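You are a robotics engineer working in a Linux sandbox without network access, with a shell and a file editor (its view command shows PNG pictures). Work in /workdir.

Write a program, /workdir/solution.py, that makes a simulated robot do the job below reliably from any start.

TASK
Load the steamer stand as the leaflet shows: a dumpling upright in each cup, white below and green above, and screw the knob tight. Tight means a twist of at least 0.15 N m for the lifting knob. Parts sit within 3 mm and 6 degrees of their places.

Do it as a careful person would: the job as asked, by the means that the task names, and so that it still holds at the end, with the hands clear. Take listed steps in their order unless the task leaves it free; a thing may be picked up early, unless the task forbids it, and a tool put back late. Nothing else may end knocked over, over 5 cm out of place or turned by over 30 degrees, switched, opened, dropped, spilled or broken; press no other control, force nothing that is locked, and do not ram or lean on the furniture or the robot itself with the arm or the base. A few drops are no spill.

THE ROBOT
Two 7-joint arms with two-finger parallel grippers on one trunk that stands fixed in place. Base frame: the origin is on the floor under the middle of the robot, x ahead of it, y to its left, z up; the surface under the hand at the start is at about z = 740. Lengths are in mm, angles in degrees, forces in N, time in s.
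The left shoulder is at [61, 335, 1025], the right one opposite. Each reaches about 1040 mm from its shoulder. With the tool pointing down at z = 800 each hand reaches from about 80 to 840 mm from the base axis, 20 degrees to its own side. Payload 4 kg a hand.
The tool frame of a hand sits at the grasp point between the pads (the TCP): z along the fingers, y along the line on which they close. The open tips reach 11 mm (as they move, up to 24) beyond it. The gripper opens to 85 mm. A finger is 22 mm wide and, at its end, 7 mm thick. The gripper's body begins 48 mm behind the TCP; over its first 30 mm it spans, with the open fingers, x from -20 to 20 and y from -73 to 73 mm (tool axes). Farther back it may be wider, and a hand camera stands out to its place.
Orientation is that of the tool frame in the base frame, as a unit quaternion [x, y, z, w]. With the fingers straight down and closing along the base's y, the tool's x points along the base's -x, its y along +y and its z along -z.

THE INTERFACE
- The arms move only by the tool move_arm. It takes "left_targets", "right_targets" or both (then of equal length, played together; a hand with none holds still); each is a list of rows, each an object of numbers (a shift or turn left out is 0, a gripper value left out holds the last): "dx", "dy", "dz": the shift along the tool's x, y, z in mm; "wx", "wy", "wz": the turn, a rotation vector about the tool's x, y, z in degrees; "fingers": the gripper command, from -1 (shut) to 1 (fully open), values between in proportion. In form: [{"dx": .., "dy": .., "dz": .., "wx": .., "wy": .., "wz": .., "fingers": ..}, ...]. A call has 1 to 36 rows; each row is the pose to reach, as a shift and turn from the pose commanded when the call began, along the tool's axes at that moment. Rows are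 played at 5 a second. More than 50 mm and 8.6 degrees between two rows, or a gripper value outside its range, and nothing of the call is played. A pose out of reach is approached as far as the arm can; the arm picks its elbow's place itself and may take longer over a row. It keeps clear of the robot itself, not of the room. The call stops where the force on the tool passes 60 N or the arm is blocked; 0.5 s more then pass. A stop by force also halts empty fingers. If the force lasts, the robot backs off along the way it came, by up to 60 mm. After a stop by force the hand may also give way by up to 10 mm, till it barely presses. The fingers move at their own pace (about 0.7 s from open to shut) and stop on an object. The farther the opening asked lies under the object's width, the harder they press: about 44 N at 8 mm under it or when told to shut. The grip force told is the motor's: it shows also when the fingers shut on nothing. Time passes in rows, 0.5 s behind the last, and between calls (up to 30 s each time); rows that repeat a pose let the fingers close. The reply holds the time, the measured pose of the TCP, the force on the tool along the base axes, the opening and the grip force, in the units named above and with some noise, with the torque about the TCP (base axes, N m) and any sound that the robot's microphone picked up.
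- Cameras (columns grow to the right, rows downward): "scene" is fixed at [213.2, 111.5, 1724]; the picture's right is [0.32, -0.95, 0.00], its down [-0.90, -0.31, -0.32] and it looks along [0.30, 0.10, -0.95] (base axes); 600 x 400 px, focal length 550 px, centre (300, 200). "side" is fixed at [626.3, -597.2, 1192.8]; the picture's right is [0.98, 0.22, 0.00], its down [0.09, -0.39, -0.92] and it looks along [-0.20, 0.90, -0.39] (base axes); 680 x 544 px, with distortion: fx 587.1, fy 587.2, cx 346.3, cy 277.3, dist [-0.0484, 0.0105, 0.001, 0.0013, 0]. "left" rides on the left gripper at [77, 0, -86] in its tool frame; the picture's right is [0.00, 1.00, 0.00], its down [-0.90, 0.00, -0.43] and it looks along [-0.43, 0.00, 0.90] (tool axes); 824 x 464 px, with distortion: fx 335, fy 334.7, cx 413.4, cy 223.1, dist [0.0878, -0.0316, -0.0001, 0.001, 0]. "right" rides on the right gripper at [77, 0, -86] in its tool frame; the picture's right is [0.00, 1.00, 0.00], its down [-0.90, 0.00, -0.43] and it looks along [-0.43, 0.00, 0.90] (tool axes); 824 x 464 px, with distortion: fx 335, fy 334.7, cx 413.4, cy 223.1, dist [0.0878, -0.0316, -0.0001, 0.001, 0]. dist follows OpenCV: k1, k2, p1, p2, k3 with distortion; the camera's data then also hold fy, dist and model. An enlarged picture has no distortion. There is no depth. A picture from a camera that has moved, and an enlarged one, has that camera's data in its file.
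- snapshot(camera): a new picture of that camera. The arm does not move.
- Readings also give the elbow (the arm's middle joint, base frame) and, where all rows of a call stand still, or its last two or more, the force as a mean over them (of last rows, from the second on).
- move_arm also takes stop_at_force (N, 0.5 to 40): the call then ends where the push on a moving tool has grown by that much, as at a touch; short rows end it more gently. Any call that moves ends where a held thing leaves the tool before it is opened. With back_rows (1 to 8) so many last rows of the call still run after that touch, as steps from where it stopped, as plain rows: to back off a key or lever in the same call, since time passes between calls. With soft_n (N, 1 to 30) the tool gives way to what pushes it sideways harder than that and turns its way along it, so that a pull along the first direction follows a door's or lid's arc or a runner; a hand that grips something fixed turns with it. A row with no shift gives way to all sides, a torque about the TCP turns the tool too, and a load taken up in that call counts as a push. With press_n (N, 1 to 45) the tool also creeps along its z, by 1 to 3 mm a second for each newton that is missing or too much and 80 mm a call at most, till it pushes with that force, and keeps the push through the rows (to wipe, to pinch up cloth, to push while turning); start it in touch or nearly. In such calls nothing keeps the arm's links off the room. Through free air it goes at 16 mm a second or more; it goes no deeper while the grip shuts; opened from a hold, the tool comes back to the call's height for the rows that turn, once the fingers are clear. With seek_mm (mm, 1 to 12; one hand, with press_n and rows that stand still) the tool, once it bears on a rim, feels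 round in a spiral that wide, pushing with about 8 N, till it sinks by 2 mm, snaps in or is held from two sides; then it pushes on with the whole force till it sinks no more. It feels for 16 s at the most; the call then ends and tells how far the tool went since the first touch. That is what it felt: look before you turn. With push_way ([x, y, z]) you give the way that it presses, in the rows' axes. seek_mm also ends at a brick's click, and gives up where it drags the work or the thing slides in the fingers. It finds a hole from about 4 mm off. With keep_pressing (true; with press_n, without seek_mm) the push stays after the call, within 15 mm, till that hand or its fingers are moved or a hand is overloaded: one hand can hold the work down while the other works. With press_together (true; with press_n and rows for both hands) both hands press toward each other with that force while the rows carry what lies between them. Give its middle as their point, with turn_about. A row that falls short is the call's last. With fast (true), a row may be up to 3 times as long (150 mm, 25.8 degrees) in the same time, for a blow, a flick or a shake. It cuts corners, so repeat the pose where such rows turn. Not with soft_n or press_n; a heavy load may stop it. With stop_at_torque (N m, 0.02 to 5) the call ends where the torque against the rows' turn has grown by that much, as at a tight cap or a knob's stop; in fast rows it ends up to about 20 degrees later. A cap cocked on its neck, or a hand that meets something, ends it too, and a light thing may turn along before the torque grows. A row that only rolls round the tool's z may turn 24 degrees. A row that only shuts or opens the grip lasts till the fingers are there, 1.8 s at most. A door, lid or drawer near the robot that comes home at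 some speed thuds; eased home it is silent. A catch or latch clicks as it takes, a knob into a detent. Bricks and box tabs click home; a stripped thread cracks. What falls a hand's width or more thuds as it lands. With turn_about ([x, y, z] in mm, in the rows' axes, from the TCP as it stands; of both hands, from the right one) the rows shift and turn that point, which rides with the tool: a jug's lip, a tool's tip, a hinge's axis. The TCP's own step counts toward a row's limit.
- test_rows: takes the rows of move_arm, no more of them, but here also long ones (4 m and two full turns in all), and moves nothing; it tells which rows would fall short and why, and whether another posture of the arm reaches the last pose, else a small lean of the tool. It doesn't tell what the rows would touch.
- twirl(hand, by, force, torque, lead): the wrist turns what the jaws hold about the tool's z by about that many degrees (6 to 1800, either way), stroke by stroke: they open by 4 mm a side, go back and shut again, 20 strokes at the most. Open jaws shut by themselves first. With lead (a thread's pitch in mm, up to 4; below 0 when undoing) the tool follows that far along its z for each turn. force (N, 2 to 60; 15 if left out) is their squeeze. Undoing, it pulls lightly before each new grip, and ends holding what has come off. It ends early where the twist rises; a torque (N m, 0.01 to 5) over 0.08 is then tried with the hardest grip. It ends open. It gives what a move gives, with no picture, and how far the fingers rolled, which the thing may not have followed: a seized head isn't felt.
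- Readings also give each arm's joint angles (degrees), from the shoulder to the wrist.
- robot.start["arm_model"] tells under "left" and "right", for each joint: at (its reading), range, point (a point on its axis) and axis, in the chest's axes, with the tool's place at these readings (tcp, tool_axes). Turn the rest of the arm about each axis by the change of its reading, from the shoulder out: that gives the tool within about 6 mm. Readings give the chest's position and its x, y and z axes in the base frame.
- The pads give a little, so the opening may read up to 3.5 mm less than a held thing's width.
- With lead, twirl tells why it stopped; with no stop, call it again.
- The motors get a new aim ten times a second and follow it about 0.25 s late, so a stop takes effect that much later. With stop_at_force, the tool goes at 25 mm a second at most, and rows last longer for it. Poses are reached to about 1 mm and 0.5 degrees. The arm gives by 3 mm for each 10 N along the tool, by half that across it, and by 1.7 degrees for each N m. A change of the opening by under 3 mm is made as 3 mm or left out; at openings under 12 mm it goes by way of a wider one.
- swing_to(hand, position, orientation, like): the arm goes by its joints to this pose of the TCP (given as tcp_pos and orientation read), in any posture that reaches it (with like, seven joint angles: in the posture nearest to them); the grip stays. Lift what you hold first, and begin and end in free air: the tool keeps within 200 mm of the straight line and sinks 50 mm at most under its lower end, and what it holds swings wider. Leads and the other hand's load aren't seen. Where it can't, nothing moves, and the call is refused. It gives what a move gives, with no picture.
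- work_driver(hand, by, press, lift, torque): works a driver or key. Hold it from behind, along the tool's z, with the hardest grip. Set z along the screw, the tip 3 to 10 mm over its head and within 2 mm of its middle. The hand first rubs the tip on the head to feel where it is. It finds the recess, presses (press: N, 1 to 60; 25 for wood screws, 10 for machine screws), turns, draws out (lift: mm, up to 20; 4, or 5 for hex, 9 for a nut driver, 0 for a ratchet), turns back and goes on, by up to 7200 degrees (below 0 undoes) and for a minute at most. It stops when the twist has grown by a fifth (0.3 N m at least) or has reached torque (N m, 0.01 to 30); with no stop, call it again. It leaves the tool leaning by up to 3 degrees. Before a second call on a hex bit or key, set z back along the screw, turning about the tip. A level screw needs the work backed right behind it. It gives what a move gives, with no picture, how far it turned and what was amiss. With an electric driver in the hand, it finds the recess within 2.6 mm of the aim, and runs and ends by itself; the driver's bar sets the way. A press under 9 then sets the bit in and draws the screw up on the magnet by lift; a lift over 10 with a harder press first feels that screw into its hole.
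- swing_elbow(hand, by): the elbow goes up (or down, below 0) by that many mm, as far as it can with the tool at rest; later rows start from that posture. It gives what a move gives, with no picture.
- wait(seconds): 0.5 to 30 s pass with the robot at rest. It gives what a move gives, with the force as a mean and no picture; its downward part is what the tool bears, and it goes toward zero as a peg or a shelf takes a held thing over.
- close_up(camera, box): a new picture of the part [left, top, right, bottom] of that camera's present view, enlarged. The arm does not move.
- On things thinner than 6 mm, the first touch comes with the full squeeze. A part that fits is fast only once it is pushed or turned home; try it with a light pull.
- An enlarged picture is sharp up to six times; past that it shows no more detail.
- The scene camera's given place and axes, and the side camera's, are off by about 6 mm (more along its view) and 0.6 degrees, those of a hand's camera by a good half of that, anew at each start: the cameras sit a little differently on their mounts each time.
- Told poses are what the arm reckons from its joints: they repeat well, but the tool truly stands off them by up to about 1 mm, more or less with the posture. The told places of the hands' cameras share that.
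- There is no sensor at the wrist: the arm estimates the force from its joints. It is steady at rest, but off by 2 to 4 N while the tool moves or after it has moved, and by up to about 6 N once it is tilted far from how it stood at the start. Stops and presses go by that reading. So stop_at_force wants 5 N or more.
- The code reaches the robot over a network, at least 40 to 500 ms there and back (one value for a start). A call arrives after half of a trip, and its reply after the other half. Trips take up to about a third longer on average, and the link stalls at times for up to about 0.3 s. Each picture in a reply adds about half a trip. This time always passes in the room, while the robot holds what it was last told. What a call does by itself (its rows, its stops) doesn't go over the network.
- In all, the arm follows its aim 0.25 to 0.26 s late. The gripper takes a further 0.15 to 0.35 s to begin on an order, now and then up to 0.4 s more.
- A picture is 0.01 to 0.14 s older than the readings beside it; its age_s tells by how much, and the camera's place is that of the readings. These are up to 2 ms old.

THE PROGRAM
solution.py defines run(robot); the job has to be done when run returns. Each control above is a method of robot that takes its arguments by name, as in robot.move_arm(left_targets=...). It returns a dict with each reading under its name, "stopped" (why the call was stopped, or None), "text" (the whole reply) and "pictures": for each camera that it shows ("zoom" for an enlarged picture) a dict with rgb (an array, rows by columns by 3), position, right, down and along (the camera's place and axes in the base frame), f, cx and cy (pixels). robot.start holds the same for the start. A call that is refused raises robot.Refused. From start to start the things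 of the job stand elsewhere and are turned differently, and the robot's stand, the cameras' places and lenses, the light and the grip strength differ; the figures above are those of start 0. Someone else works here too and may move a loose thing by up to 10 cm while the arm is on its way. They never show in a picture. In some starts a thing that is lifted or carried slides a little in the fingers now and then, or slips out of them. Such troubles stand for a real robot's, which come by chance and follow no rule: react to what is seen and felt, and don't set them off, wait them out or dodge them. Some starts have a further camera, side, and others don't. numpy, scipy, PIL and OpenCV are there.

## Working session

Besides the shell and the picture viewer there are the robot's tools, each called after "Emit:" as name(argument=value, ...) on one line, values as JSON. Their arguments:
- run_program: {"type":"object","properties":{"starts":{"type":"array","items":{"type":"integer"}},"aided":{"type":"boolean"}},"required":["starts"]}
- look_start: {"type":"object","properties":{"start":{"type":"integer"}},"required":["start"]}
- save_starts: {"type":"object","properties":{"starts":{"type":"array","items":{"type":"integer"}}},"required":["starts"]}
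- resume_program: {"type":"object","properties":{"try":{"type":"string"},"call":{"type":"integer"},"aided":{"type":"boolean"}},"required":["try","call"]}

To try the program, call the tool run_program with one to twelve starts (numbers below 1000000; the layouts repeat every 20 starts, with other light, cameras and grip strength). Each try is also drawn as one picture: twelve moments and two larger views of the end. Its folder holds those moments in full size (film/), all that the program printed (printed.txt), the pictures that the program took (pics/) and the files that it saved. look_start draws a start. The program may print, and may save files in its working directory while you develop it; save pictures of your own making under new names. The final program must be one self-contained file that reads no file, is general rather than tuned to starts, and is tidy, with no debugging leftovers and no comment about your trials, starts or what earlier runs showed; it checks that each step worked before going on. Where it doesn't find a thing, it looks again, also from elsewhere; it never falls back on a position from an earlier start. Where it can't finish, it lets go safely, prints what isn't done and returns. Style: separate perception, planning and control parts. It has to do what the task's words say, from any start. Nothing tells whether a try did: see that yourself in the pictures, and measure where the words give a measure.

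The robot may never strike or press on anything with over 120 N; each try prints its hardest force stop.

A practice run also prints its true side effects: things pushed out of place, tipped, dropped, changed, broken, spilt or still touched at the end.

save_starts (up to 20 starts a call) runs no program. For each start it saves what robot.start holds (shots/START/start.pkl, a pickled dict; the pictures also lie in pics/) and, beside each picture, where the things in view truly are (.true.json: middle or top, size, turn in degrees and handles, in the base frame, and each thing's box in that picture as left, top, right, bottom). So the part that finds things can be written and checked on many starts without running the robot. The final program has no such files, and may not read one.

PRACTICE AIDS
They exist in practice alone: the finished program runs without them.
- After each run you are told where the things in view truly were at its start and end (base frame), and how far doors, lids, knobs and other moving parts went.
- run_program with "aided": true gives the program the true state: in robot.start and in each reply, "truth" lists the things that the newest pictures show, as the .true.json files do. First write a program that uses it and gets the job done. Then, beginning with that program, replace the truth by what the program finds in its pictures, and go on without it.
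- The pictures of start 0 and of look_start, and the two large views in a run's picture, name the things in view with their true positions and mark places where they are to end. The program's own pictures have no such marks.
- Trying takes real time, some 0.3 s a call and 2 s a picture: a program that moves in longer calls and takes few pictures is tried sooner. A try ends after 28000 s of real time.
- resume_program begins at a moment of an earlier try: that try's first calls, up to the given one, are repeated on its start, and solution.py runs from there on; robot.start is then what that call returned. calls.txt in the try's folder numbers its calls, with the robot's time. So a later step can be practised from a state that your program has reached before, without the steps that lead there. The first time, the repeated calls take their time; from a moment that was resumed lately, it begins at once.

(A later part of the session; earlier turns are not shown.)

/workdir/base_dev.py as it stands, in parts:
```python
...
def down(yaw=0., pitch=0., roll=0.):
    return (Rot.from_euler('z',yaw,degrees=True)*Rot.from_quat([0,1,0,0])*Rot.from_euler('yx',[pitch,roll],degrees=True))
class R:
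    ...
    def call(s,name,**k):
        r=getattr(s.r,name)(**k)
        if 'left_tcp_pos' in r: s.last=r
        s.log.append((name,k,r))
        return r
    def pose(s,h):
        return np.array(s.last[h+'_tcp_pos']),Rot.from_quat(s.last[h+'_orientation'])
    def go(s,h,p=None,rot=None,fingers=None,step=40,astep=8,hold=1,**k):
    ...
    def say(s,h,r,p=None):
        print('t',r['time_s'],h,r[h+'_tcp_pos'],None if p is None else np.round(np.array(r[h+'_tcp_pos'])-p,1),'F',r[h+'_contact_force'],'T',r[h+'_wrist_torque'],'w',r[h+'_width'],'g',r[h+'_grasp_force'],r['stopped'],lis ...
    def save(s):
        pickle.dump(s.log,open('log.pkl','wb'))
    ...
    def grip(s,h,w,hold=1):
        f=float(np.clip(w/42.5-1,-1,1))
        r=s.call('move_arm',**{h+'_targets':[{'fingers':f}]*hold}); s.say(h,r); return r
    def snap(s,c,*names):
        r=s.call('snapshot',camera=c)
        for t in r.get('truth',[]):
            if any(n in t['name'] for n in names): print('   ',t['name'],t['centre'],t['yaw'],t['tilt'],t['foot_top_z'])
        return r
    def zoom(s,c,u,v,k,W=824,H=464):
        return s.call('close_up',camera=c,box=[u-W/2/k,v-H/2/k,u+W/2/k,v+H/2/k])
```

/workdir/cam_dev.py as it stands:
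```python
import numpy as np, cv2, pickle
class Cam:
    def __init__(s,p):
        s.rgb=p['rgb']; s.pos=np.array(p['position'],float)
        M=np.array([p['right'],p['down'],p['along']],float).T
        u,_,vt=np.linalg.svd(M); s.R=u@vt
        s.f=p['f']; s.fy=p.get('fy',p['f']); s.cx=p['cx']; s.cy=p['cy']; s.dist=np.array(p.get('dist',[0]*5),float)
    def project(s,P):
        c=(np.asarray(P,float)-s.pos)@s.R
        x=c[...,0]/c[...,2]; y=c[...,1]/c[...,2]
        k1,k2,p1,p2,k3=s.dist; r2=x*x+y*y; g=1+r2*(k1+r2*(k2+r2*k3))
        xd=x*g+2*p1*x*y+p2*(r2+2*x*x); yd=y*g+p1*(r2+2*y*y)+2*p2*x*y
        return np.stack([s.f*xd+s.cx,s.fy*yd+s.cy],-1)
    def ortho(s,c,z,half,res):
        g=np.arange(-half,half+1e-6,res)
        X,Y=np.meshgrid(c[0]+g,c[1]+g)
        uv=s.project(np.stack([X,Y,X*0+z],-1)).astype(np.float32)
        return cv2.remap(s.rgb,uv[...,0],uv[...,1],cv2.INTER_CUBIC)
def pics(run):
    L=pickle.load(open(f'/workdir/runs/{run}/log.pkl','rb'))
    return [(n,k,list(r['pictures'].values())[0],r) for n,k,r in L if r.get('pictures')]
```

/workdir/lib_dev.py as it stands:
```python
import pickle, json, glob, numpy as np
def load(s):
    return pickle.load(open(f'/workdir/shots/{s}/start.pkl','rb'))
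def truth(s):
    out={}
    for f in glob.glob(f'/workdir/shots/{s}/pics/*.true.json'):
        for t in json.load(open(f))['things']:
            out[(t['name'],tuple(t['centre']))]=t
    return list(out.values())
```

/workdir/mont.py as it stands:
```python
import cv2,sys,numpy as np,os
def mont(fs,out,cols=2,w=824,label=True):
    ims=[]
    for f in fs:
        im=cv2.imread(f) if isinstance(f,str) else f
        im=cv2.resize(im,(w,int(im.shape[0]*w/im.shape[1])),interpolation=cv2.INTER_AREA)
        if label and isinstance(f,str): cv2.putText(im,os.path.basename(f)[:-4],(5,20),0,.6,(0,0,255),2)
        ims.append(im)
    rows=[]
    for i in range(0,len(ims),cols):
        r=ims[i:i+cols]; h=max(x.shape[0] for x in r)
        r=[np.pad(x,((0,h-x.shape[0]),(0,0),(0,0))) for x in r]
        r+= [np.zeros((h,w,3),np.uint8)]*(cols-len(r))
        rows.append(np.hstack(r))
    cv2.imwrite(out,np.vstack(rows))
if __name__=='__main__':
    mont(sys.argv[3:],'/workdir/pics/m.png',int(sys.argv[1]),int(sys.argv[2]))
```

```bash
cd /workdir; sed -E 's/F \[[^]]*\] T \[[^]]*\]//; s/None//g' runs/006_start0/printed.txt | cut -c1-120 | grep -v "board\|leaflet\|581.0\|580.0" | head -62
```

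```text
t 141.2 left [575.1, 286.1, 772.4] [-0.9  0.1 -0.6]  w 35.6 g 1.7 stopped in row 7 (left hand): the held thing left the 
t 142.5 left [575.2, 286.1, 772.5]   w 52.4 g 0.0  []
t 143.7 left [575.9, 286.1, 776.9] [-0.1  0.1 -0.1]  w 52.4 g 0.0  []
t 145.9 left [575.9, 286.0, 777.3]   w 37.3 g 0.1 stopped in row 3 (left hand): the held thing left the tool; the comman
t 148.1 left [575.6, 285.9, 880.4] [-0.4 -0.1  0.4]  w 34.7 g 2.1  []
    white potato dumpling [578.0, 342.0, 763.0] -18.0 0 [748.0, 778.0]
    white potato dumpling [575.0, 286.0, 866.0] 18.0 0 [851.0, 881.0]
t 151.4 left [557.3, 197.9, 879.9] [ 0.3 -0.1 -0.1]  w 34.7 g 1.6  []
t 153.4 left [557.2, 198.4, 805.8] [ 0.2  0.4 -0.2]  w 34.7 g 1.6  []
    steamer plate [523.0, 164.0, 783.0] -90.0 0 [773.0, 794.0]
    white potato dumpling [578.0, 342.0, 763.0] -18.0 0 [748.0, 778.0]
    white potato dumpling [558.0, 199.0, 791.0] -60.0 0 [776.0, 806.0]
    steamer plate [425.0, -53.0, 751.0] -93.0 0 [740.0, 761.0]
t 155.1 left [557.4, 198.4, 806.2]   w 48.4 g 0.0  []
t 156.8 left [557.1, 197.5, 890.0] [ 0.1 -0.5  0. ]  w 48.4 g 0.1  []
    steamer plate [523.0, 164.0, 783.0] -90.0 0 [773.0, 794.0]
    white potato dumpling [578.0, 342.0, 763.0] -18.0 0 [748.0, 778.0]
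    white potato dumpling [558.0, 199.0, 790.0] -60.0 0 [775.0, 805.0]
    steamer plate [425.0, -53.0, 751.0] -93.0 0 [740.0, 761.0]
t 160.1 left [578.5, 342.0, 889.6] [ 0.5  0.  -0.4]  w 48.4 g 0.1  []
t 162.1 left [577.6, 342.5, 777.3] [-0.4  0.5  0.3]  w 48.4 g 0.1  []
t 164.0 left [577.9, 342.7, 778.2]   w 32.8 g 4.2  []
t 165.6 left [578.0, 342.7, 778.3]   w 31.7 g 6.8  []
t 166.9 left [577.7, 342.5, 777.0]   w 48.1 g 0.1  []
t 168.9 left [577.6, 342.7, 777.8]   w 33.1 g 3.8  []
t 171.1 left [577.5, 342.7, 778.0]   w 30.8 g 6.7  []
t 172.7 left [577.5, 342.7, 778.2]   w 28.1 g 9.5  []
t 174.0 left [577.5, 342.5, 776.9]   w 48.4 g 0.0  []
t 175.6 left [578.4, 341.8, 891.0] [ 0.4 -0.2  1. ]  w 48.4 g 0.0  []
    white potato dumpling [578.0, 342.0, 763.0] -16.0 0 [748.0, 778.0]
    white potato dumpling [558.0, 199.0, 790.0] -60.0 0 [775.0, 805.0]
t 178.2 left [420.0, 419.9, 999.7] [ 0.  -0.1 -0.3]  w 48.4 g 0.0  []
t 181.1 right [396.1, 158.4, 879.1] [ 0.1 -0.6 -0.9]  w 32.4 g 0.0  []
t 182.8 right [395.8, 159.6, 795.8] [-0.2  0.6  0.8]  w 32.4 g 0.2  []
t 184.2 right [395.9, 159.8, 796.1]   w 19.3 g 43.8  []
t 185.7 right [396.6, 158.9, 819.7] [ 0.6 -0.1 -0.3]  w 19.3 g 43.7  []
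t 187.3 right [396.2, 158.6, 900.3] [ 0.2 -0.4  0.3]  w 19.3 g 44.0  []
t 189.0 right [521.8, 163.4, 899.3] [-0.2 -0.6 -0.7]  w 19.3 g 43.9  []
    long sleeve [522.0, 163.0, 869.0] -101.0 1 [852.0, 887.0]
t 195.2 right [522.0, 164.4, 832.9] [ 0.   0.4 12.9]  w 19.3 g 43.9 stopped in row 25 (right hand): the force on the too
t 196.6 right [522.0, 164.5, 832.8]   w 30.4 g 0.1  []
t 198.7 right [521.9, 163.9, 899.2] [-0.1 -0.1 -0.8]  w 30.4 g 0.1  []
    steamer stand [522.0, 164.0, 793.0] -86.0 0 [740.0, 846.0]
    long sleeve [522.0, 164.0, 802.0] -101.0 0 [785.0, 820.0]
t 201.1 right [522.0, 163.8, 899.9]   w 15.7 g 0.1  []
t 203.8 right [424.7, -136.5, 899.8] [-0.3 -0.5 -0.2]  w 15.7 g 0.1  []
t 205.7 right [425.9, -135.6, 775.7] [0.9 0.4 0.2]  w 15.7 g 0.1  []
t 207.2 right [425.9, -136.0, 775.5]   w 3.6 g 40.0  []
t 209.8 right [425.2, -136.2, 890.7] [ 0.2 -0.2  0.7]  w 3.6 g 39.9  []
t 213.9 right [522.7, 80.9, 889.2] [ 0.7 -0.1 -0.8]  w 3.6 g 39.9  []
    steamer plate [523.0, 164.0, 783.0] -90.0 0 [773.0, 794.0]
    steamer plate [520.0, 163.0, 863.0] -92.0 1 [850.0, 875.0]
t 215.4 right [523.7, 82.6, 890.6] [-0.3  0.6  0.6]  w 3.6 g 40.4  []
t 219.2 right [524.4, 81.8, 853.7] [ 0.4 -0.2 13.7]  w 3.6 g 40.5 stopped in row 15 (right hand): the force on the tool 
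    steamer plate [523.0, 164.0, 783.0] -90.0 0 [773.0, 794.0]
    white potato dumpling [578.0, 342.0, 763.0] -16.0 0 [748.0, 778.0]
    white potato dumpling [558.0, 199.0, 790.0] -60.0 0 [775.0, 805.0]
    steamer plate [522.0, 165.0, 831.0] -93.0 1 [818.0, 844.0]
t 220.9 right [524.4, 81.8, 853.7]   w 16.0 g 0.1  []
t 222.3 right [523.6, 82.1, 920.3] [-0.4  0.1  0.3]  w 16.0 g 0.0  []
    steamer plate [523.0, 164.0, 783.0] -90.0 0 [773.0, 794.0]
    white potato dumpling [578.0, 342.0, 763.0] -16.0 0 [748.0, 778.0]
```

```bash
cd /workdir; tail -2 runs/006_start0/calls.txt; cat base_dev.py > solution.py; cat >> solution.py <<'E'
def run(robot):
    a=R(robot)
    for i in range(5):
        r=a.call('twirl',hand='right',by=1080,force=15,torque=0.25,lead=1.25)
        a.say('right',r); print({k:v for k,v in r.items() if not k.startswith(('left_','right_','chest','text','truth','pictures'))}, r['right_joint angles'],r['right_orientation'])
        a.snap('right','knob','plate','stand')
        if r['stopped']: break
    a.zoom('side',385,280,4,680,544)
    p,rot=a.pose('right')
    a.grip('right',50)
    a.go('right',p+[0,0,60])
    a.save()
E
```

```text
160 239.7 s move_arm
161 240.0 s snapshot
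```

Emit:
resume_program(try="runs/006_start0", call=160, aided=true)

```text
start 0: the program ran to its end; ended at 428 s after 9 calls; force stops 0; side effects: st white broken; picture: runs/007_start0/film.png
truly, at the start (base frame, mm): steamer stand middle [522.0, 164.0, 793.0], turned -86.0 degrees; short sleeve middle [408.0, 216.0, 758.0], turned -101.0 degrees; steamer plate middle [427.0, 378.0, 751.0], turned -93.0 degrees; white potato dumpling middle [581.0, 454.0, 763.0], turned -92.0 degrees; white potato dumpling middle [580.0, 398.0, 763.0], turned -55.0 degrees; white potato dumpling middle [578.0, 342.0, 763.0], turned -18.0 degrees; white potato dumpling middle [576.0, 286.0, 763.0], turned 19.0 degrees; long sleeve middle [396.0, 159.0, 765.0], turned -101.0 degrees; steamer plate middle [425.0, -53.0, 751.0], turned -93.0 degrees; green potato dumpling middle [584.0, 59.0, 763.0], turned -90.0 degrees; green potato dumpling middle [584.0, 3.0, 763.0], turned -53.0 degrees; green potato dumpling middle [584.0, -53.0, 763.0], turned -16.0 degrees; green potato dumpling middle [584.0, -109.0, 763.0], turned 21.0 degrees; lifting knob middle [385.0, 102.0, 773.0], turned -101.0 degrees; white dumpling board middle [579.0, 370.0, 744.0], turned -92.0 degrees; peg board middle [396.0, 159.0, 750.0], turned -101.0 degrees
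truly, at the end (base frame, mm): steamer stand middle [522.0, 164.0, 793.0], turned -86.0 degrees; steamer plate middle [523.0, 164.0, 783.0], turned -91.0 degrees; white potato dumpling middle [581.0, 454.0, 763.0], turned -92.0 degrees; white potato dumpling middle [580.0, 398.0, 763.0], turned -55.0 degrees; white potato dumpling middle [578.0, 342.0, 763.0], turned -15.0 degrees; white potato dumpling middle [557.0, 198.0, 790.0], turned -58.0 degrees; long sleeve middle [522.0, 164.0, 802.0], turned -102.0 degrees; steamer plate middle [522.0, 165.0, 830.0], turned -93.0 degrees; green potato dumpling middle [584.0, 59.0, 763.0], turned -90.0 degrees; green potato dumpling middle [584.0, 3.0, 763.0], turned -53.0 degrees; green potato dumpling middle [584.0, -53.0, 763.0], turned -16.0 degrees; green potato dumpling middle [584.0, -109.0, 763.0], turned 21.0 degrees; lifting knob middle [522.0, 164.0, 857.0], turned -127.0 degrees; peg board middle [397.0, 159.0, 750.0], turned -101.0 degrees; steamer stand leaflet middle [739.0, 164.0, 873.0], turned -88.0 degrees; green dumpling board middle [584.0, -25.0, 744.0], turned -90.0 degrees
t 306.7 right [522.5, 164.1, 891.5] None F [-0.6, -1.0, 0.4] T [0.13, 0.1, 0.09] w 45.5 g 0.1 None []
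{'stopped': None, 'time_s': 306.7, 'fingers rolled': 1010.0, 'strokes': 6} [52.9, 60.3, 23.3, 37.3, -21.0, 84.9, -160.1] [-0.491, 0.871, 0.007, -0.001]
    steamer stand [522.0, 164.0, 793.0] -86.0 0 [740.0, 846.0]
    steamer plate [523.0, 164.0, 783.0] -90.0 0 [773.0, 794.0]
    steamer plate [522.0, 165.0, 830.0] -92.0 0 [820.0, 841.0]
    lifting knob [522.0, 164.0, 861.0] -38.0 0 [836.0, 886.0]
    steamer stand leaflet [739.0, 164.0, 873.0] -88.0 0 [740.0, 1005.0]
t 368.9 right [521.4, 164.3, 890.3] None F [0.0, 0.3, -1.7] T [-0.03, 0.12, 0.07] w 46.1 g 0.1 None []
{'stopped': None, 'time_s': 368.9, 'fingers rolled': 720.0, 'strokes': 5} [53.5, 59.7, 22.8, 38.7, -19.6, 83.5, -160.5] [-0.492, 0.871, 0.001, 0.005]
    steamer stand [522.0, 164.0, 793.0] -86.0 0 [740.0, 846.0]
    steamer plate [523.0, 164.0, 783.0] -91.0 0 [773.0, 794.0]
    steamer plate [522.0, 165.0, 830.0] -92.0 0 [820.0, 841.0]
    lifting knob [522.0, 164.0, 858.0] -39.0 0 [833.0, 883.0]
    steamer stand leaflet [739.0, 164.0, 873.0] -88.0 0 [740.0, 1005.0]
t 423.9 right [521.8, 164.4, 889.6] None F [0.7, 0.7, 1.1] T [-0.13, 0.15, 0.21] w 46.8 g 0.1 the twist at the wrist rose to the torque asked for []
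{'stopped': 'the twist at the wrist rose to the torque asked for', 'time_s': 423.9, 'fingers rolled': 424.0, 'strokes': 5} [46.0, 59.5, -3.3, 37.9, 3.1, 82.2, -17.5] [0.965, 0.263, 0.004, -0.001]
    steamer stand [522.0, 164.0, 793.0] -86.0 0 [740.0, 846.0]
    steamer plate [523.0, 164.0, 783.0] -91.0 0 [773.0, 794.0]
    steamer plate [522.0, 165.0, 830.0] -93.0 0 [820.0, 841.0]
    lifting knob [522.0, 164.0, 857.0] -127.0 0 [832.0, 882.0]
    steamer stand leaflet [739.0, 164.0, 873.0] -88.0 0 [740.0, 1005.0]
t 426.1 right [521.8, 164.4, 889.6] None F [0.6, 0.8, 1.2] T [-0.15, 0.14, 0.2] w 50.0 g 0.1 None []
t 427.4 right [521.3, 164.4, 949.9] [-0.5  0.   0.3] F [-0.5, 0.6, -0.1] T [-0.15, 0.05, 0.07] w 50.0 g 0.1 None []
```

```bash
cd /workdir; grep -v "leaflet\|425.0" runs/007_start0/printed.txt | cut -c1-700
```

```text
t 306.7 right [522.5, 164.1, 891.5] None F [-0.6, -1.0, 0.4] T [0.13, 0.1, 0.09] w 45.5 g 0.1 None []
{'stopped': None, 'time_s': 306.7, 'fingers rolled': 1010.0, 'strokes': 6} [52.9, 60.3, 23.3, 37.3, -21.0, 84.9, -160.1] [-0.491, 0.871, 0.007, -0.001]
    steamer stand [522.0, 164.0, 793.0] -86.0 0 [740.0, 846.0]
    steamer plate [523.0, 164.0, 783.0] -90.0 0 [773.0, 794.0]
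    steamer plate [522.0, 165.0, 830.0] -92.0 0 [820.0, 841.0]
    lifting knob [522.0, 164.0, 861.0] -38.0 0 [836.0, 886.0]
t 368.9 right [521.4, 164.3, 890.3] None F [0.0, 0.3, -1.7] T [-0.03, 0.12, 0.07] w 46.1 g 0.1 None []
{'stopped': None, 'time_s': 368.9, 'fingers rolled': 720.0, 'strokes': 5} [53.5, 59.7, 22.8, 38.7, -19.6, 83.5, -160.5] [-0.492, 0.871, 0.001, 0.005]
    steamer stand [522.0, 164.0, 793.0] -86.0 0 [740.0, 846.0]
    steamer plate [523.0, 164.0, 783.0] -91.0 0 [773.0, 794.0]
    steamer plate [522.0, 165.0, 830.0] -92.0 0 [820.0, 841.0]
    lifting knob [522.0, 164.0, 858.0] -39.0 0 [833.0, 883.0]
t 423.9 right [521.8, 164.4, 889.6] None F [0.7, 0.7, 1.1] T [-0.13, 0.15, 0.21] w 46.8 g 0.1 the twist at the wrist rose to the torque asked for []
{'stopped': 'the twist at the wrist rose to the torque asked for', 'time_s': 423.9, 'fingers rolled': 424.0, 'strokes': 5} [46.0, 59.5, -3.3, 37.9, 3.1, 82.2, -17.5] [0.965, 0.263, 0.004, -0.001]
    steamer stand [522.0, 164.0, 793.0] -86.0 0 [740.0, 846.0]
    steamer plate [523.0, 164.0, 783.0] -91.0 0 [773.0, 794.0]
    steamer plate [522.0, 165.0, 830.0] -93.0 0 [820.0, 841.0]
    lifting knob [522.0, 164.0, 857.0] -127.0 0 [832.0, 882.0]
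t 426.1 right [521.8, 164.4, 889.6] None F [0.6, 0.8, 1.2] T [-0.15, 0.14, 0.2] w 50.0 g 0.1 None []
t 427.4 right [521.3, 164.4, 949.9] [-0.5  0.   0.3] F [-0.5, 0.6, -0.1] T [-0.15, 0.05, 0.07] w 50.0 g 0.1 None []
```

```bash
cd /workdir; df -h . | tail -1; python3 - <<'E'
from lib_dev import *
from scipy.spatial.transform import Rotation as Rot
from scipy.optimize import minimize, least_squares
d=load(0); m=d['arm_model']['left']
def fk(q):
    p=np.array(m['tcp'],float); R=np.array(m['tool_axes']).T
    for i in range(6,-1,-1):
        r=Rot.from_rotvec(np.radians(q[i]-m['at'][i])*np.array(m['axis'][i])/np.linalg.norm(m['axis'][i])).as_matrix()
        c=np.array(m['point'][i]); p=c+r@(p-c); R=r@R
    return p+[0,0,1024.8],R
for z in (770,800,850,900,950,1030,1100):
    out=[]
    for j4 in (2,20,30,45):
        def res(x):
            p,R=fk([0,x[0],0,j4,0,x[1],0]); return [p[2]-z,R[0,2]*300]
        s=least_squares(res,[60,80]); p,R=fk([0,s.x[0],0,j4,0,s.x[1],0])
        out.append((j4,round(np.hypot(p[0]-61,p[1]-335)),np.round(s.x).tolist()))
    print(z,out)
E
python3 - <<'E'
import sys; sys.path.insert(0,'/workdir')
from lib_dev import *
from cam_dev import *
np.set_printoptions(precision=2,suppress=True,linewidth=200)
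for s in range(20):
    d=load(s); T=truth(s); c=Cam(d['pictures']['left']); im=cv2.GaussianBlur(c.rgb.astype(np.float32),(0,0),1.)+1
    def col(P):
        u,v=c.project(P)
        if not(0<u<823 and 0<v<463): return np.array([np.nan]*3)
        r,g,b=np.log(im[int(v),int(u)]); return np.array([g,r-b,g-(r+b)/2])
    st=[t for t in T if t['name']=='steamer stand'][0]['centre']
    pl=max([t['centre'] for t in T if t['name']=='steamer plate'],key=lambda c:c[1])
    w=sorted([t['centre'] for t in T if t['name'].startswith('white potato')],key=lambda c:c[1])
    g=max([t['centre'] for t in T if t['name'].startswith('green potato')],key=lambda c:c[1])
    wood=col([pl[0]+70,pl[1]-85,740])
    o=np.array([0,*wood[1:]])
    print(s,'wood',wood,'plate',col([pl[0]+30,pl[1],749])-o,'stand',col([st[0]-30,st[1]+20,752])-o,'white',col(np.array(w[2])+[0,0,5])-o,'green',col(np.array(g)+[0,0,5])-o,'board',col([w[0][0]-26,w[0][1]+28,748])-o)
E
```

```text
/dev/vda        252G  1.6G   80G   2% /
770 [(2, 732, [85.0, 93.0]), (20, 721, [77.0, 83.0]), (30, 708, [73.0, 77.0]), (45, 677, [66.0, 69.0])]
800 [(2, 729, [83.0, 95.0]), (20, 718, [75.0, 85.0]), (30, 705, [70.0, 80.0]), (45, 674, [64.0, 71.0])]
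850 [(2, 722, [79.0, 99.0]), (20, 711, [71.0, 89.0]), (30, 697, [66.0, 84.0]), (45, 666, [60.0, 75.0])]
900 [(2, 711, [75.0, 103.0]), (20, 699, [67.0, 93.0]), (30, 685, [62.0, 88.0]), (45, 654, [55.0, 80.0])]
950 [(2, 696, [71.0, 107.0]), (20, 684, [63.0, 97.0]), (30, 670, [58.0, 92.0]), (45, 638, [51.0, 84.0])]
1030 [(2, 663, [64.0, 114.0]), (20, 651, [56.0, 104.0]), (30, 636, [51.0, 99.0]), (45, 602, [43.0, 92.0])]
1100 [(2, 625, [58.0, 120.0]), (20, 613, [49.0, 111.0]), (30, 597, [44.0, 106.0]), (45, 560, [36.0, 98.0])]
0 wood [4.25 0.73 0.07] plate [ 4.85 -0.59  0.01] stand [ 5.   -0.6  -0.02] white [ 5.09 -0.48  0.  ] green [ 4.6  -0.18  0.46] board [ 3.94 -0.91 -0.01]
1 wood [4.6  0.67 0.05] plate [ 5.16 -0.61  0.02] stand [ 5.1  -0.59  0.  ] white [ 5.42 -0.49  0.01] green [ 4.94 -0.24  0.42] board [ 4.22 -0.91 -0.01]
2 wood [4.3  0.58 0.03] plate [ 4.89 -0.52  0.03] stand [ 4.92 -0.54  0.01] white [ 5.06 -0.4   0.04] green [ 4.92 -0.25  0.34] board [ 3.95 -0.85  0.  ]
3 wood [4.75 0.65 0.02] plate [ 5.15 -0.52  0.01] stand [ 5.12 -0.49  0.  ] white [ 5.46 -0.46  0.03] green [ 5.   -0.18  0.38] board [ 4.3  -0.81 -0.02]
4 wood [4.35 0.66 0.04] plate [ 4.93 -0.57  0.01] stand [ 4.93 -0.55  0.  ] white [ 5.05 -0.43  0.03] green [ 4.72 -0.17  0.42] board [ 3.95 -0.82 -0.02]
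5 wood [4.27 0.68 0.03] plate [ 4.87 -0.49  0.02] stand [ 5.3  -0.56 -0.02] white [ 5.16 -0.42  0.03] green [ 4.65 -0.12  0.46] board [ 4.02 -0.82 -0.01]
6 wood [4.4  0.56 0.05] plate [ 4.99 -0.58 -0.  ] stand [ 5.03 -0.57 -0.01] white [ 5.24 -0.43  0.01] green [ 4.97 -0.2   0.41] board [ 4.12 -0.91 -0.02]
7 wood [4.6  0.8  0.07] plate [ 5.17 -0.64 -0.  ] stand [ 5.26 -0.65 -0.01] white [ 5.52 -0.59  0.02] green [ 5.02 -0.2   0.43] board [ 4.28 -0.94 -0.02]
8 wood [4.29 0.67 0.03] plate [ 5.01 -0.58  0.01] stand [ 4.93 -0.57  0.01] white [ 5.23 -0.46  0.02] green [ 4.91 -0.28  0.34] board [ 4.02 -0.89 -0.02]
9 wood [4.56 0.7  0.02] plate [ 5.07 -0.55  0.02] stand [ 5.1  -0.53  0.03] white [ 5.29 -0.42  0.04] green [ 4.86 -0.11  0.47] board [ 4.19 -0.85  0.  ]
10 wood [4.08 0.69 0.03] plate [nan nan nan] stand [ 4.94 -0.53 -0.01] white [ 4.92 -0.43  0.03] green [ 4.48 -0.14  0.45] board [ 3.86 -0.83 -0.02]
11 wood [4.46 0.7  0.02] plate [ 5.   -0.54  0.02] stand [ 5.12 -0.55  0.  ] white [ 5.27 -0.42  0.03] green [ 4.85 -0.14  0.44] board [ 4.17 -0.86 -0.01]
12 wood [4.48 0.7  0.07] plate [ 5.   -0.55 -0.  ] stand [ 4.87 -0.54 -0.  ] white [ 5.3  -0.43 -0.01] green [ 4.75 -0.2   0.41] board [ 4.08 -0.88 -0.03]
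13 wood [4.32 0.72 0.04] plate [ 4.91 -0.58  0.01] stand [ 4.87 -0.55 -0.01] white [ 5.22 -0.48  0.01] green [ 4.88 -0.23  0.39] board [ 4.04 -0.91 -0.02]
14 wood [4.27 0.78 0.08] plate [ 4.93 -0.63 -0.01] stand [ 4.93 -0.62 -0.01] white [ 5.07 -0.5   0.01] green [ 4.62 -0.19  0.43] board [ 3.95 -0.93 -0.01]
15 wood [4.68 0.74 0.04] plate [ 5.06 -0.53  0.01] stand [ 5.21 -0.54 -0.01] white [ 5.12 -0.38  0.04] green [ 4.77 -0.11  0.45] board [ 4.18 -0.81 -0.02]
16 wood [4.26 0.58 0.04] plate [ 4.96 -0.53  0.01] stand [ 5.07 -0.54 -0.01] white [ 5.07 -0.41  0.03] green [ 4.69 -0.22  0.42] board [ 3.96 -0.87  0.01]
17 wood [4.65 0.67 0.05] plate [ 5.17 -0.51  0.  ] stand [ 5.24 -0.51 -0.  ] white [ 5.25 -0.36  0.03] green [ 5.13 -0.18  0.38] board [ 4.21 -0.81 -0.02]
18 wood [4.35 0.79 0.04] plate [ 4.86 -0.57  0.01] stand [ 5.   -0.58 -0.01] white [ 5.23 -0.48  0.  ] green [ 4.84 -0.25  0.38] board [ 4.11 -0.91 -0.02]
19 wood [4.4  0.63 0.05] plate [ 5.05 -0.6  -0.01] stand [ 5.02 -0.58 -0.01] white [ 5.02 -0.43  0.03] green [ 4.54 -0.13  0.44] board [ 4.12 -0.9  -0.02]
```

```bash
cd /workdir; python3 - <<'E'
from lib_dev import *
from scipy.spatial.transform import Rotation as Rot
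from scipy.optimize import minimize, least_squares
d=load(0); m=d['arm_model']['left']
def fk(q):
    p=np.array(m['tcp'],float); R=np.array(m['tool_axes']).T
    for i in range(6,-1,-1):
        r=Rot.from_rotvec(np.radians(q[i]-m['at'][i])*np.array(m['axis'][i])/np.linalg.norm(m['axis'][i])).as_matrix()
        c=np.array(m['point'][i]); p=c+r@(p-c); R=r@R
    return p+[0,0,1024.8],R
for z in (770,800,850,900,950,1030):
    out=[]
    for j4 in (145,140,130):
        def res(x):
            p,R=fk([0,x[0],0,j4,0,x[1],0]); return [p[2]-z,R[0,2]*300]
        s=least_squares(res,[0,40]); p,R=fk([0,s.x[0],0,j4,0,s.x[1],0])
        out.append((j4,round(np.hypot(p[0]-60,p[1]-330)),np.round(s.x).tolist(),np.round(p[:2]).tolist(),round(np.degrees(np.arctan2(-R[1,0],-R[0,0])))))
    print(z,out)
E
python3 - <<'E'
import sys; sys.path.insert(0,'/workdir')
from lib_dev import *
from cam_dev import *
from mont import mont
ims=[]
for s in (1,4,7,14,11,13):
    d=load(s); c=Cam(d['pictures']['left'])
    o=c.ortho((450,330),740,400,1.5); o=np.ascontiguousarray(o.transpose(1,0,2)[::-1,::-1,::-1])
    for y in range(0,800,100): cv2.putText(o,str(y),(int((730-y)/1.5)-10,20),0,.4,(0,0,255),1); cv2.line(o,(int((730-y)/1.5),22),(int((730-y)/1.5),533),(0,0,255),1)
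    for x in range(200,900,100): cv2.putText(o,str(x),(0,int((850-x)/1.5)),0,.4,(0,0,255),1)
    ims.append(o[40:470])
mont(ims,'pics/m.png',3,500)
E
```

```text
770 [(145, 237, [29.0, 6.0], [297.0, 329.0], 180), (140, 265, [30.0, 10.0], [325.0, 329.0], 180), (130, 321, [33.0, 17.0], [381.0, 329.0], 180)]
800 [(145, 228, [22.0, 13.0], [288.0, 329.0], 180), (140, 257, [23.0, 17.0], [317.0, 329.0], 180), (130, 314, [27.0, 23.0], [374.0, 329.0], 180)]
850 [(145, 203, [9.0, 26.0], [263.0, 329.0], 180), (140, 235, [12.0, 28.0], [295.0, 329.0], 180), (130, 296, [18.0, 32.0], [356.0, 329.0], 180)]
900 [(145, 158, [-7.0, 42.0], [218.0, 329.0], 180), (140, 198, [-1.0, 41.0], [258.0, 329.0], 180), (130, 268, [8.0, 42.0], [328.0, 329.0], 180)]
950 [(145, 64, [-33.0, 68.0], [124.0, 329.0], 180), (140, 135, [-18.0, 58.0], [195.0, 329.0], 180), (130, 225, [-4.0, 54.0], [285.0, 329.0], 180)]
1030 [(145, 1, [-48.0, 83.0], [60.0, 329.0], 180), (140, 1, [-48.0, 88.0], [60.0, 329.0], 180), (130, 82, [-33.0, 83.0], [142.0, 329.0], 180)]
```

View /workdir/pics/m.png

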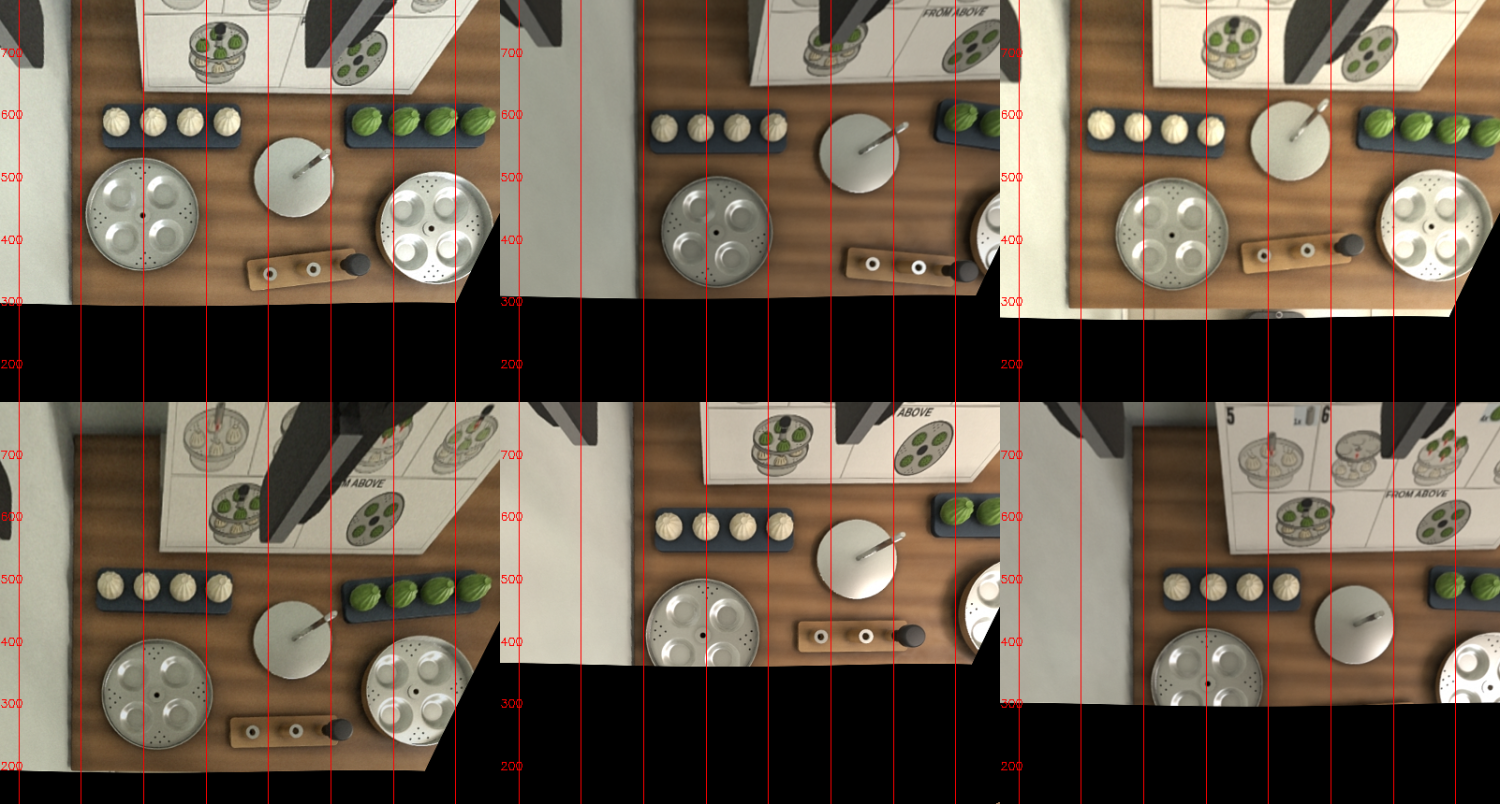

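```bash
cd /workdir; cat base_dev.py > solution.py; cat >> solution.py <<'E'
def side(a,P,k):
    p=a.r.start['pictures']['side']; d=np.array(P)-p['position']
    u=p['cx']+p['f']*d@p['right']/(d@p['along']); v=p['cy']+p['f']*d@p['down']/(d@p['along'])
    v=max(v,272/k)
    a.zoom('side',u,v,k,680,544)
def run(robot):
    a=R(robot)
    a.grip('right',52)
    a.go('right',[584,-53,900],down(-90))
    a.go('right',[584,-53,777],down(-90),step=25)
    a.grip('right',34)
    a.go('right',[584,-53,900],down(-90),step=25)
    a.go('right',[520,-180,1130],down(-77),step=25)
    side(a,[520,-180,1120],6)
    a.go('right',[520,-180,1130],down(13),step=25)
    side(a,[520,-180,1120],6)
    a.go('right',[480,0,960],down(12),step=25)
    side(a,[480,0,1100],2)
    a.go('right',[480,0,960],down(-77),step=25)
    side(a,[480,0,1100],2)
    a.go('right',[584,-53,900],down(-90),step=25)
    a.go('right',[584,-53,778],down(-90),step=25)
    a.grip('right',50)
    a.go('right',[584,-53,900],down(-90),step=25)
    a.go('right',[385,102,900],down(-90),step=25)
    a.go('right',[385,102,810],down(-90),step=25)
    a.grip('right',0)
    a.go('right',[385,102,900],down(-90),step=25)
    a.go('right',[520,-180,1140],down(-77),step=25)
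    side(a,[520,-180,1110],6)
    a.go('right',[385,102,900],down(-90),step=25)
    a.go('right',[385,102,810.5],down(-90),step=15)
    a.grip('right',50)
    a.go('right',[385,102,900],down(-90),step=25)
    a.grip('right',16)
    a.go('right',[425-83,-53,850],down(-90),step=25)
    a.go('right',[425-83,-53,775.5],down(-90),step=25)
    a.grip('right',0)
    a.go('right',[425-83,-53,900],down(-90),step=25)
    a.go('right',[440,-150,1170],down(-77),step=25)
    side(a,[520,-131,1140],3)
    a.go('right',[440,-150,1120],down(-77,-40),step=25)
    side(a,[520,-131,1090],3)
    a.save()
E
```

```text
(no output)
```

Emit:
run_program(starts=[0])

```text
start 0: the program ran to its end; ended at 70 s after 36 calls; force stops 0; side effects: st plate top is still touched; picture: runs/008_start0/film.png
truly, at the start (base frame, mm): steamer stand middle [522.0, 164.0, 793.0], turned -86.0 degrees; short sleeve middle [408.0, 216.0, 758.0], turned -101.0 degrees; steamer plate middle [427.0, 378.0, 751.0], turned -93.0 degrees; white potato dumpling middle [581.0, 454.0, 763.0], turned -92.0 degrees; white potato dumpling middle [580.0, 398.0, 763.0], turned -55.0 degrees; white potato dumpling middle [578.0, 342.0, 763.0], turned -18.0 degrees; white potato dumpling middle [576.0, 286.0, 763.0], turned 19.0 degrees; long sleeve middle [396.0, 159.0, 765.0], turned -101.0 degrees; steamer plate middle [425.0, -53.0, 751.0], turned -93.0 degrees; green potato dumpling middle [584.0, 59.0, 763.0], turned -90.0 degrees; green potato dumpling middle [584.0, 3.0, 763.0], turned -53.0 degrees; green potato dumpling middle [584.0, -53.0, 763.0], turned -16.0 degrees; green potato dumpling middle [584.0, -109.0, 763.0], turned 21.0 degrees; lifting knob middle [385.0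, 102.0, 773.0], turned -101.0 degrees; white dumpling board middle [579.0, 370.0, 744.0], turned -92.0 degrees; peg board middle [396.0, 159.0, 750.0], turned -101.0 degrees
truly, at the end (base frame, mm): steamer stand middle [522.0, 164.0, 793.0], turned -86.0 degrees; short sleeve middle [408.0, 216.0, 758.0], turned -101.0 degrees; steamer plate middle [427.0, 378.0, 751.0], turned -93.0 degrees; white potato dumpling middle [581.0, 454.0, 763.0], turned -92.0 degrees; white potato dumpling middle [580.0, 398.0, 763.0], turned -55.0 degrees; white potato dumpling middle [578.0, 342.0, 763.0], turned -18.0 degrees; white potato dumpling middle [576.0, 286.0, 763.0], turned 19.0 degrees; long sleeve middle [396.0, 159.0, 765.0], turned -101.0 degrees; steamer plate middle [524.0, -146.0, 1098.0], turned -80.0 degrees; green potato dumpling middle [584.0, 59.0, 763.0], turned -90.0 degrees; green potato dumpling middle [584.0, 3.0, 763.0], turned -53.0 degrees; green potato dumpling middle [584.0, -52.0, 763.0], turned -15.0 degrees; green potato dumpling middle [584.0, -109.0, 763.0], turned 21.0 degrees; lifting knob middle [386.0, 102.0, 773.0], turned -102.0 degrees; white dumpling board middle [579.0, 370.0, 744.0], turned -92.0 degrees; three well tin middle [410.0, -265.0, 764.0], turned -90.0 degrees
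-0.3] F [-0.8, 0.1, 1.0] T [0.03, 0.0, 0.06] w 34.4 g 2.2 None []
t 20.2 right [480.2, 0.0, 958.9] [ 0.2  0.  -1.1] F [-1.9, 1.1, -1.7] T [-0.18, -0.25, 0.11] w 34.4 g 2.3 None []
t 23.9 right [480.5, 0.0, 960.7] [0.5 0.  0.7] F [0.7, 0.6, -0.2] T [-0.08, 0.15, 0.13] w 34.4 g 1.8 None []
t 26.4 right [583.3, -53.7, 899.1] [-0.7 -0.7 -0.9] F [0.5, 0.7, -0.3] T [-0.22, 0.22, 0.06] w 34.4 g 2.2 None []
t 28.4 right [584.0, -52.4, 778.8] [0.  0.6 0.8] F [0.6, 0.6, -0.7] T [-0.12, 0.13, 0.13] w 34.4 g 1.7 None []
t 29.8 right [583.6, -52.2, 778.5] None F [0.2, 0.5, -0.5] T [-0.06, 0.07, 0.09] w 50.0 g 0.1 None []
t 31.7 right [583.9, -53.3, 900.2] [-0.1 -0.3  0.2] F [-0.1, -0.4, 0.2] T [0.0, 0.1, -0.01] w 50.0 g 0.2 None []
t 35.0 right [384.2, 100.7, 898.9] [-0.8 -1.3 -1.1] F [-1.4, 1.3, 0.4] T [-0.12, -0.1, 0.11] w 50.0 g 0.0 None []
t 36.7 right [385.4, 102.0, 810.3] [0.4 0.  0.3] F [-2.0, 1.7, 1.7] T [-0.4, -0.09, 0.2] w 50.0 g 0.1 None []
t 38.2 right [385.4, 102.0, 810.7] None F [-2.3, 1.9, 1.6] T [-0.4, -0.1, 0.21] w 30.4 g 43.2 None []
t 40.0 right [385.1, 102.2, 900.2] [0.1 0.2 0.2] F [-0.3, 1.7, 0.8] T [-0.32, 0.0, 0.04] w 30.4 g 44.1 None []
t 44.1 right [521.0, -180.3, 1138.4] [ 1.  -0.3 -1.6] F [-0.6, 0.8, -1.5] T [-0.09, 0.03, -0.02] w 30.4 g 43.6 None []
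t 48.6 right [384.2, 102.6, 900.7] [-0.8  0.6  0.7] F [-0.6, -0.7, -0.2] T [-0.03, -0.01, 0.24] w 30.4 g 43.8 None []
t 51.0 right [385.7, 101.6, 810.6] [ 0.7 -0.4  0.1] F [1.4, -0.8, 0.8] T [0.14, 0.18, 0.27] w 30.4 g 44.3 None []
t 52.4 right [385.7, 101.7, 810.5] None F [1.5, -0.8, 0.6] T [0.17, 0.18, 0.28] w 50.0 g 0.1 None []
t 54.1 right [384.7, 102.4, 900.4] [-0.3  0.4  0.4] F [0.4, 0.0, -1.4] T [0.0, 0.12, 0.09] w 50.0 g 0.0 None []
t 55.7 right [384.8, 102.3, 900.2] None F [0.3, 0.0, -1.5] T [0.0, 0.12, 0.09] w 16.0 g 0.0 None []
t 58.0 right [342.2, -52.9, 850.3] [0.2 0.1 0.3] F [0.5, 0.2, -1.5] T [0.02, 0.14, 0.15] w 16.0 g 0.0 None []
t 59.6 right [341.3, -54.3, 774.9] [-0.7 -1.3 -0.6] F [1.4, 1.1, 0.6] T [-0.14, 0.31, 0.21] w 16.0 g 0.0 None []
t 60.9 right [341.3, -54.4, 775.0] None F [1.5, 0.6, 0.2] T [-0.15, 0.31, 0.15] w 3.6 g 39.8 None []
t 63.2 right [342.0, -52.5, 900.2] [0.  0.5 0.2] F [-0.5, 0.8, -1.2] T [-0.1, 0.08, -0.07] w 3.6 g 39.8 None []
t 66.7 right [439.7, -149.8, 1170.1] [-0.3  0.2  0.1] F [-2.3, 1.0, -0.3] T [-0.26, -0.11, 0.02] w 3.6 g 40.5 None []
t 69.1 right [439.8, -149.9, 1120.0] [-0.2  0.1  0. ] F [0.2, 2.1, -2.7] T [-0.59, 0.17, 0.19] w 3.6 g 40.4 None []
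```

```bash
cd /workdir/runs/008_start0/pics; python3 /workdir/mont.py 3 600 $(ls *zoom.png | sed -n '1p;3p;4p;5p;6p;7p')
```

```text
(no output)
```

View /workdir/pics/m.png

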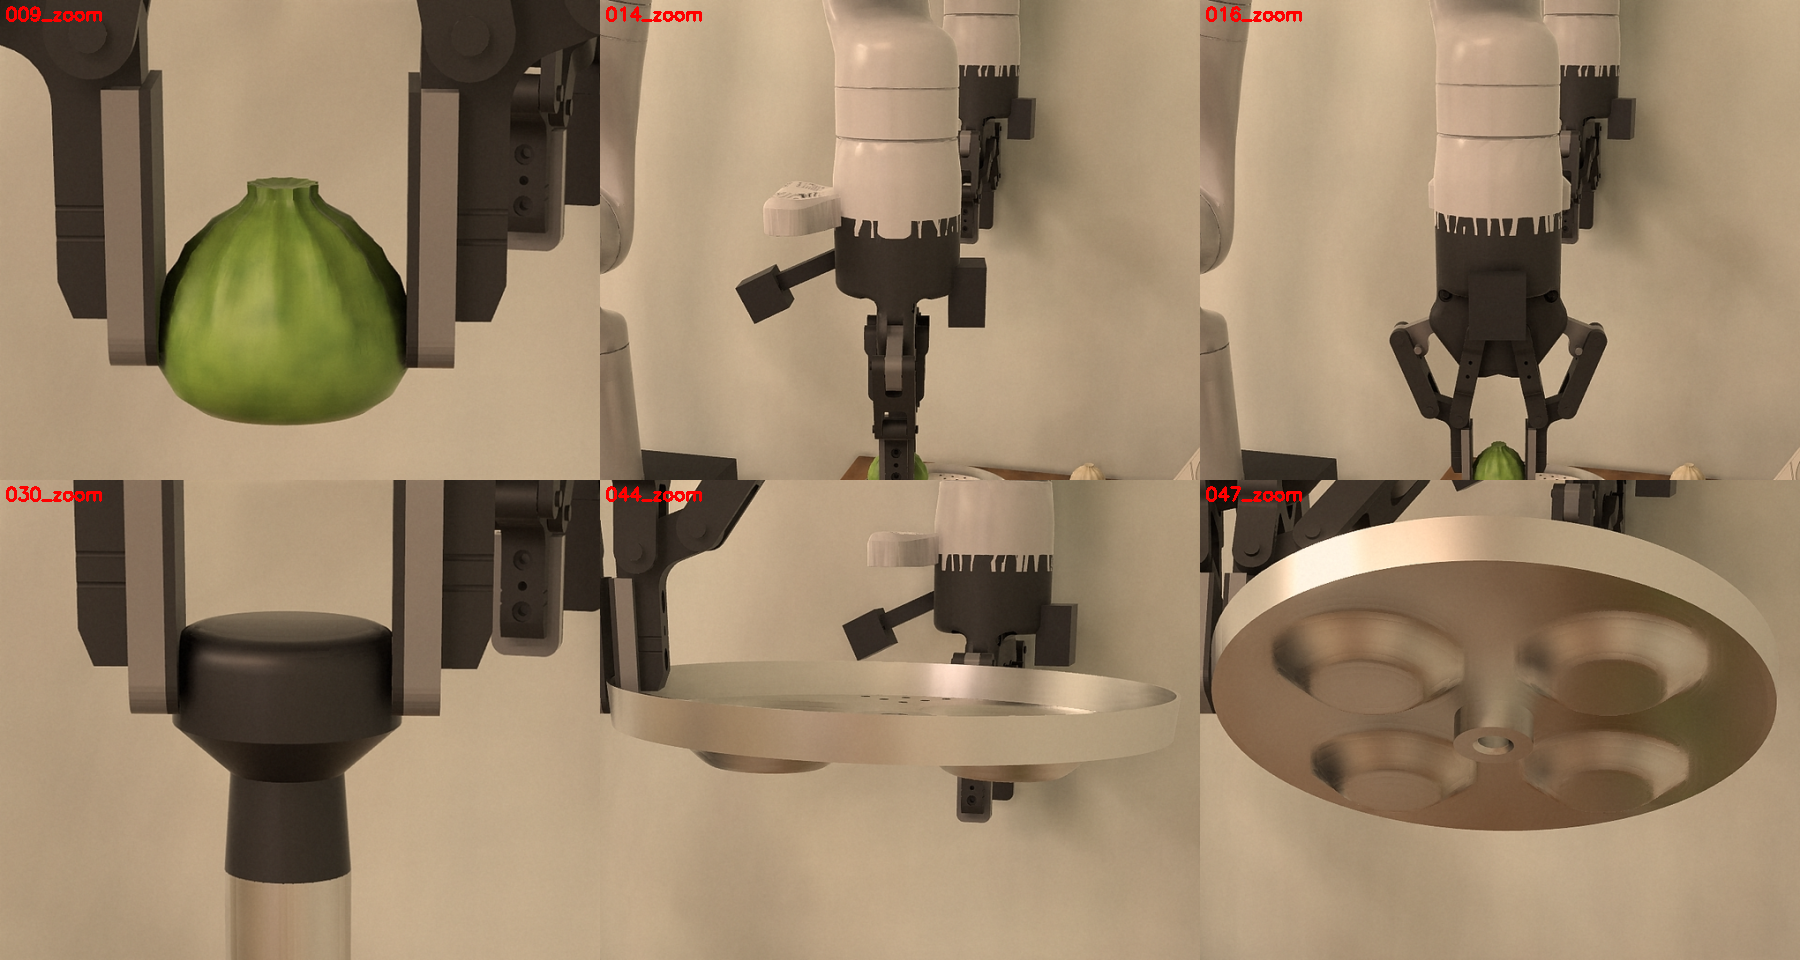

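```bash
cd /workdir; python3 - <<'E'
from cam_dev import *
from mont import mont
from scipy.spatial.transform import Rotation as Rot
L=pickle.load(open('runs/008_start0/log.pkl','rb'))
last=None; V=[]
for n,k,r in L:
    if 'right_tcp_pos' in r: last=r
    if r.get('pictures'): V.append((Cam(r['pictures']['zoom']),np.array(last['right_tcp_pos']),Rot.from_quat(last['right_orientation']).as_matrix()))
def plane(i,ax,u0,u1,z0,z1,res,step,off=(0,0)):
    c,p,R=V[i]
    U,Z=np.meshgrid(np.arange(u0,u1,res),np.arange(z0,z1,res))
    P=p+(U[...,None]+off[0])*R[:,ax]+(Z[...,None]+off[1])*R[:,2]
    uv=c.project(P).astype(np.float32); o=np.ascontiguousarray(cv2.remap(c.rgb,uv[...,0],uv[...,1],cv2.INTER_CUBIC)[:,:,::-1])
    o=cv2.convertScaleAbs(o,alpha=1.3,beta=20)
    for u in range(u0,u1,step):
        cv2.line(o,(int((u-u0)/res),0),(int((u-u0)/res),2000),(255,80,0),1); cv2.putText(o,str(u),(int((u-u0)/res)+2,12),0,.35,(0,0,255),1)
    for z in range(z0,z1,step):
        cv2.line(o,(0,int((z-z0)/res)),(2000,int((z-z0)/res)),(255,80,0),1); cv2.putText(o,str(z),(0,int((z-z0)/res)-2),0,.35,(0,0,255),1)
    return o
ims=[plane(2,0,-80,120,-240,20,.4,20),plane(3,1,-100,100,-240,20,.4,20),plane(1,0,-25,25,-10,40,.1,5),plane(4,1,-25,25,0,60,.1,5)]
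mont(ims,'pics/m.png',4,500)
E
```

```text
(no output)
```

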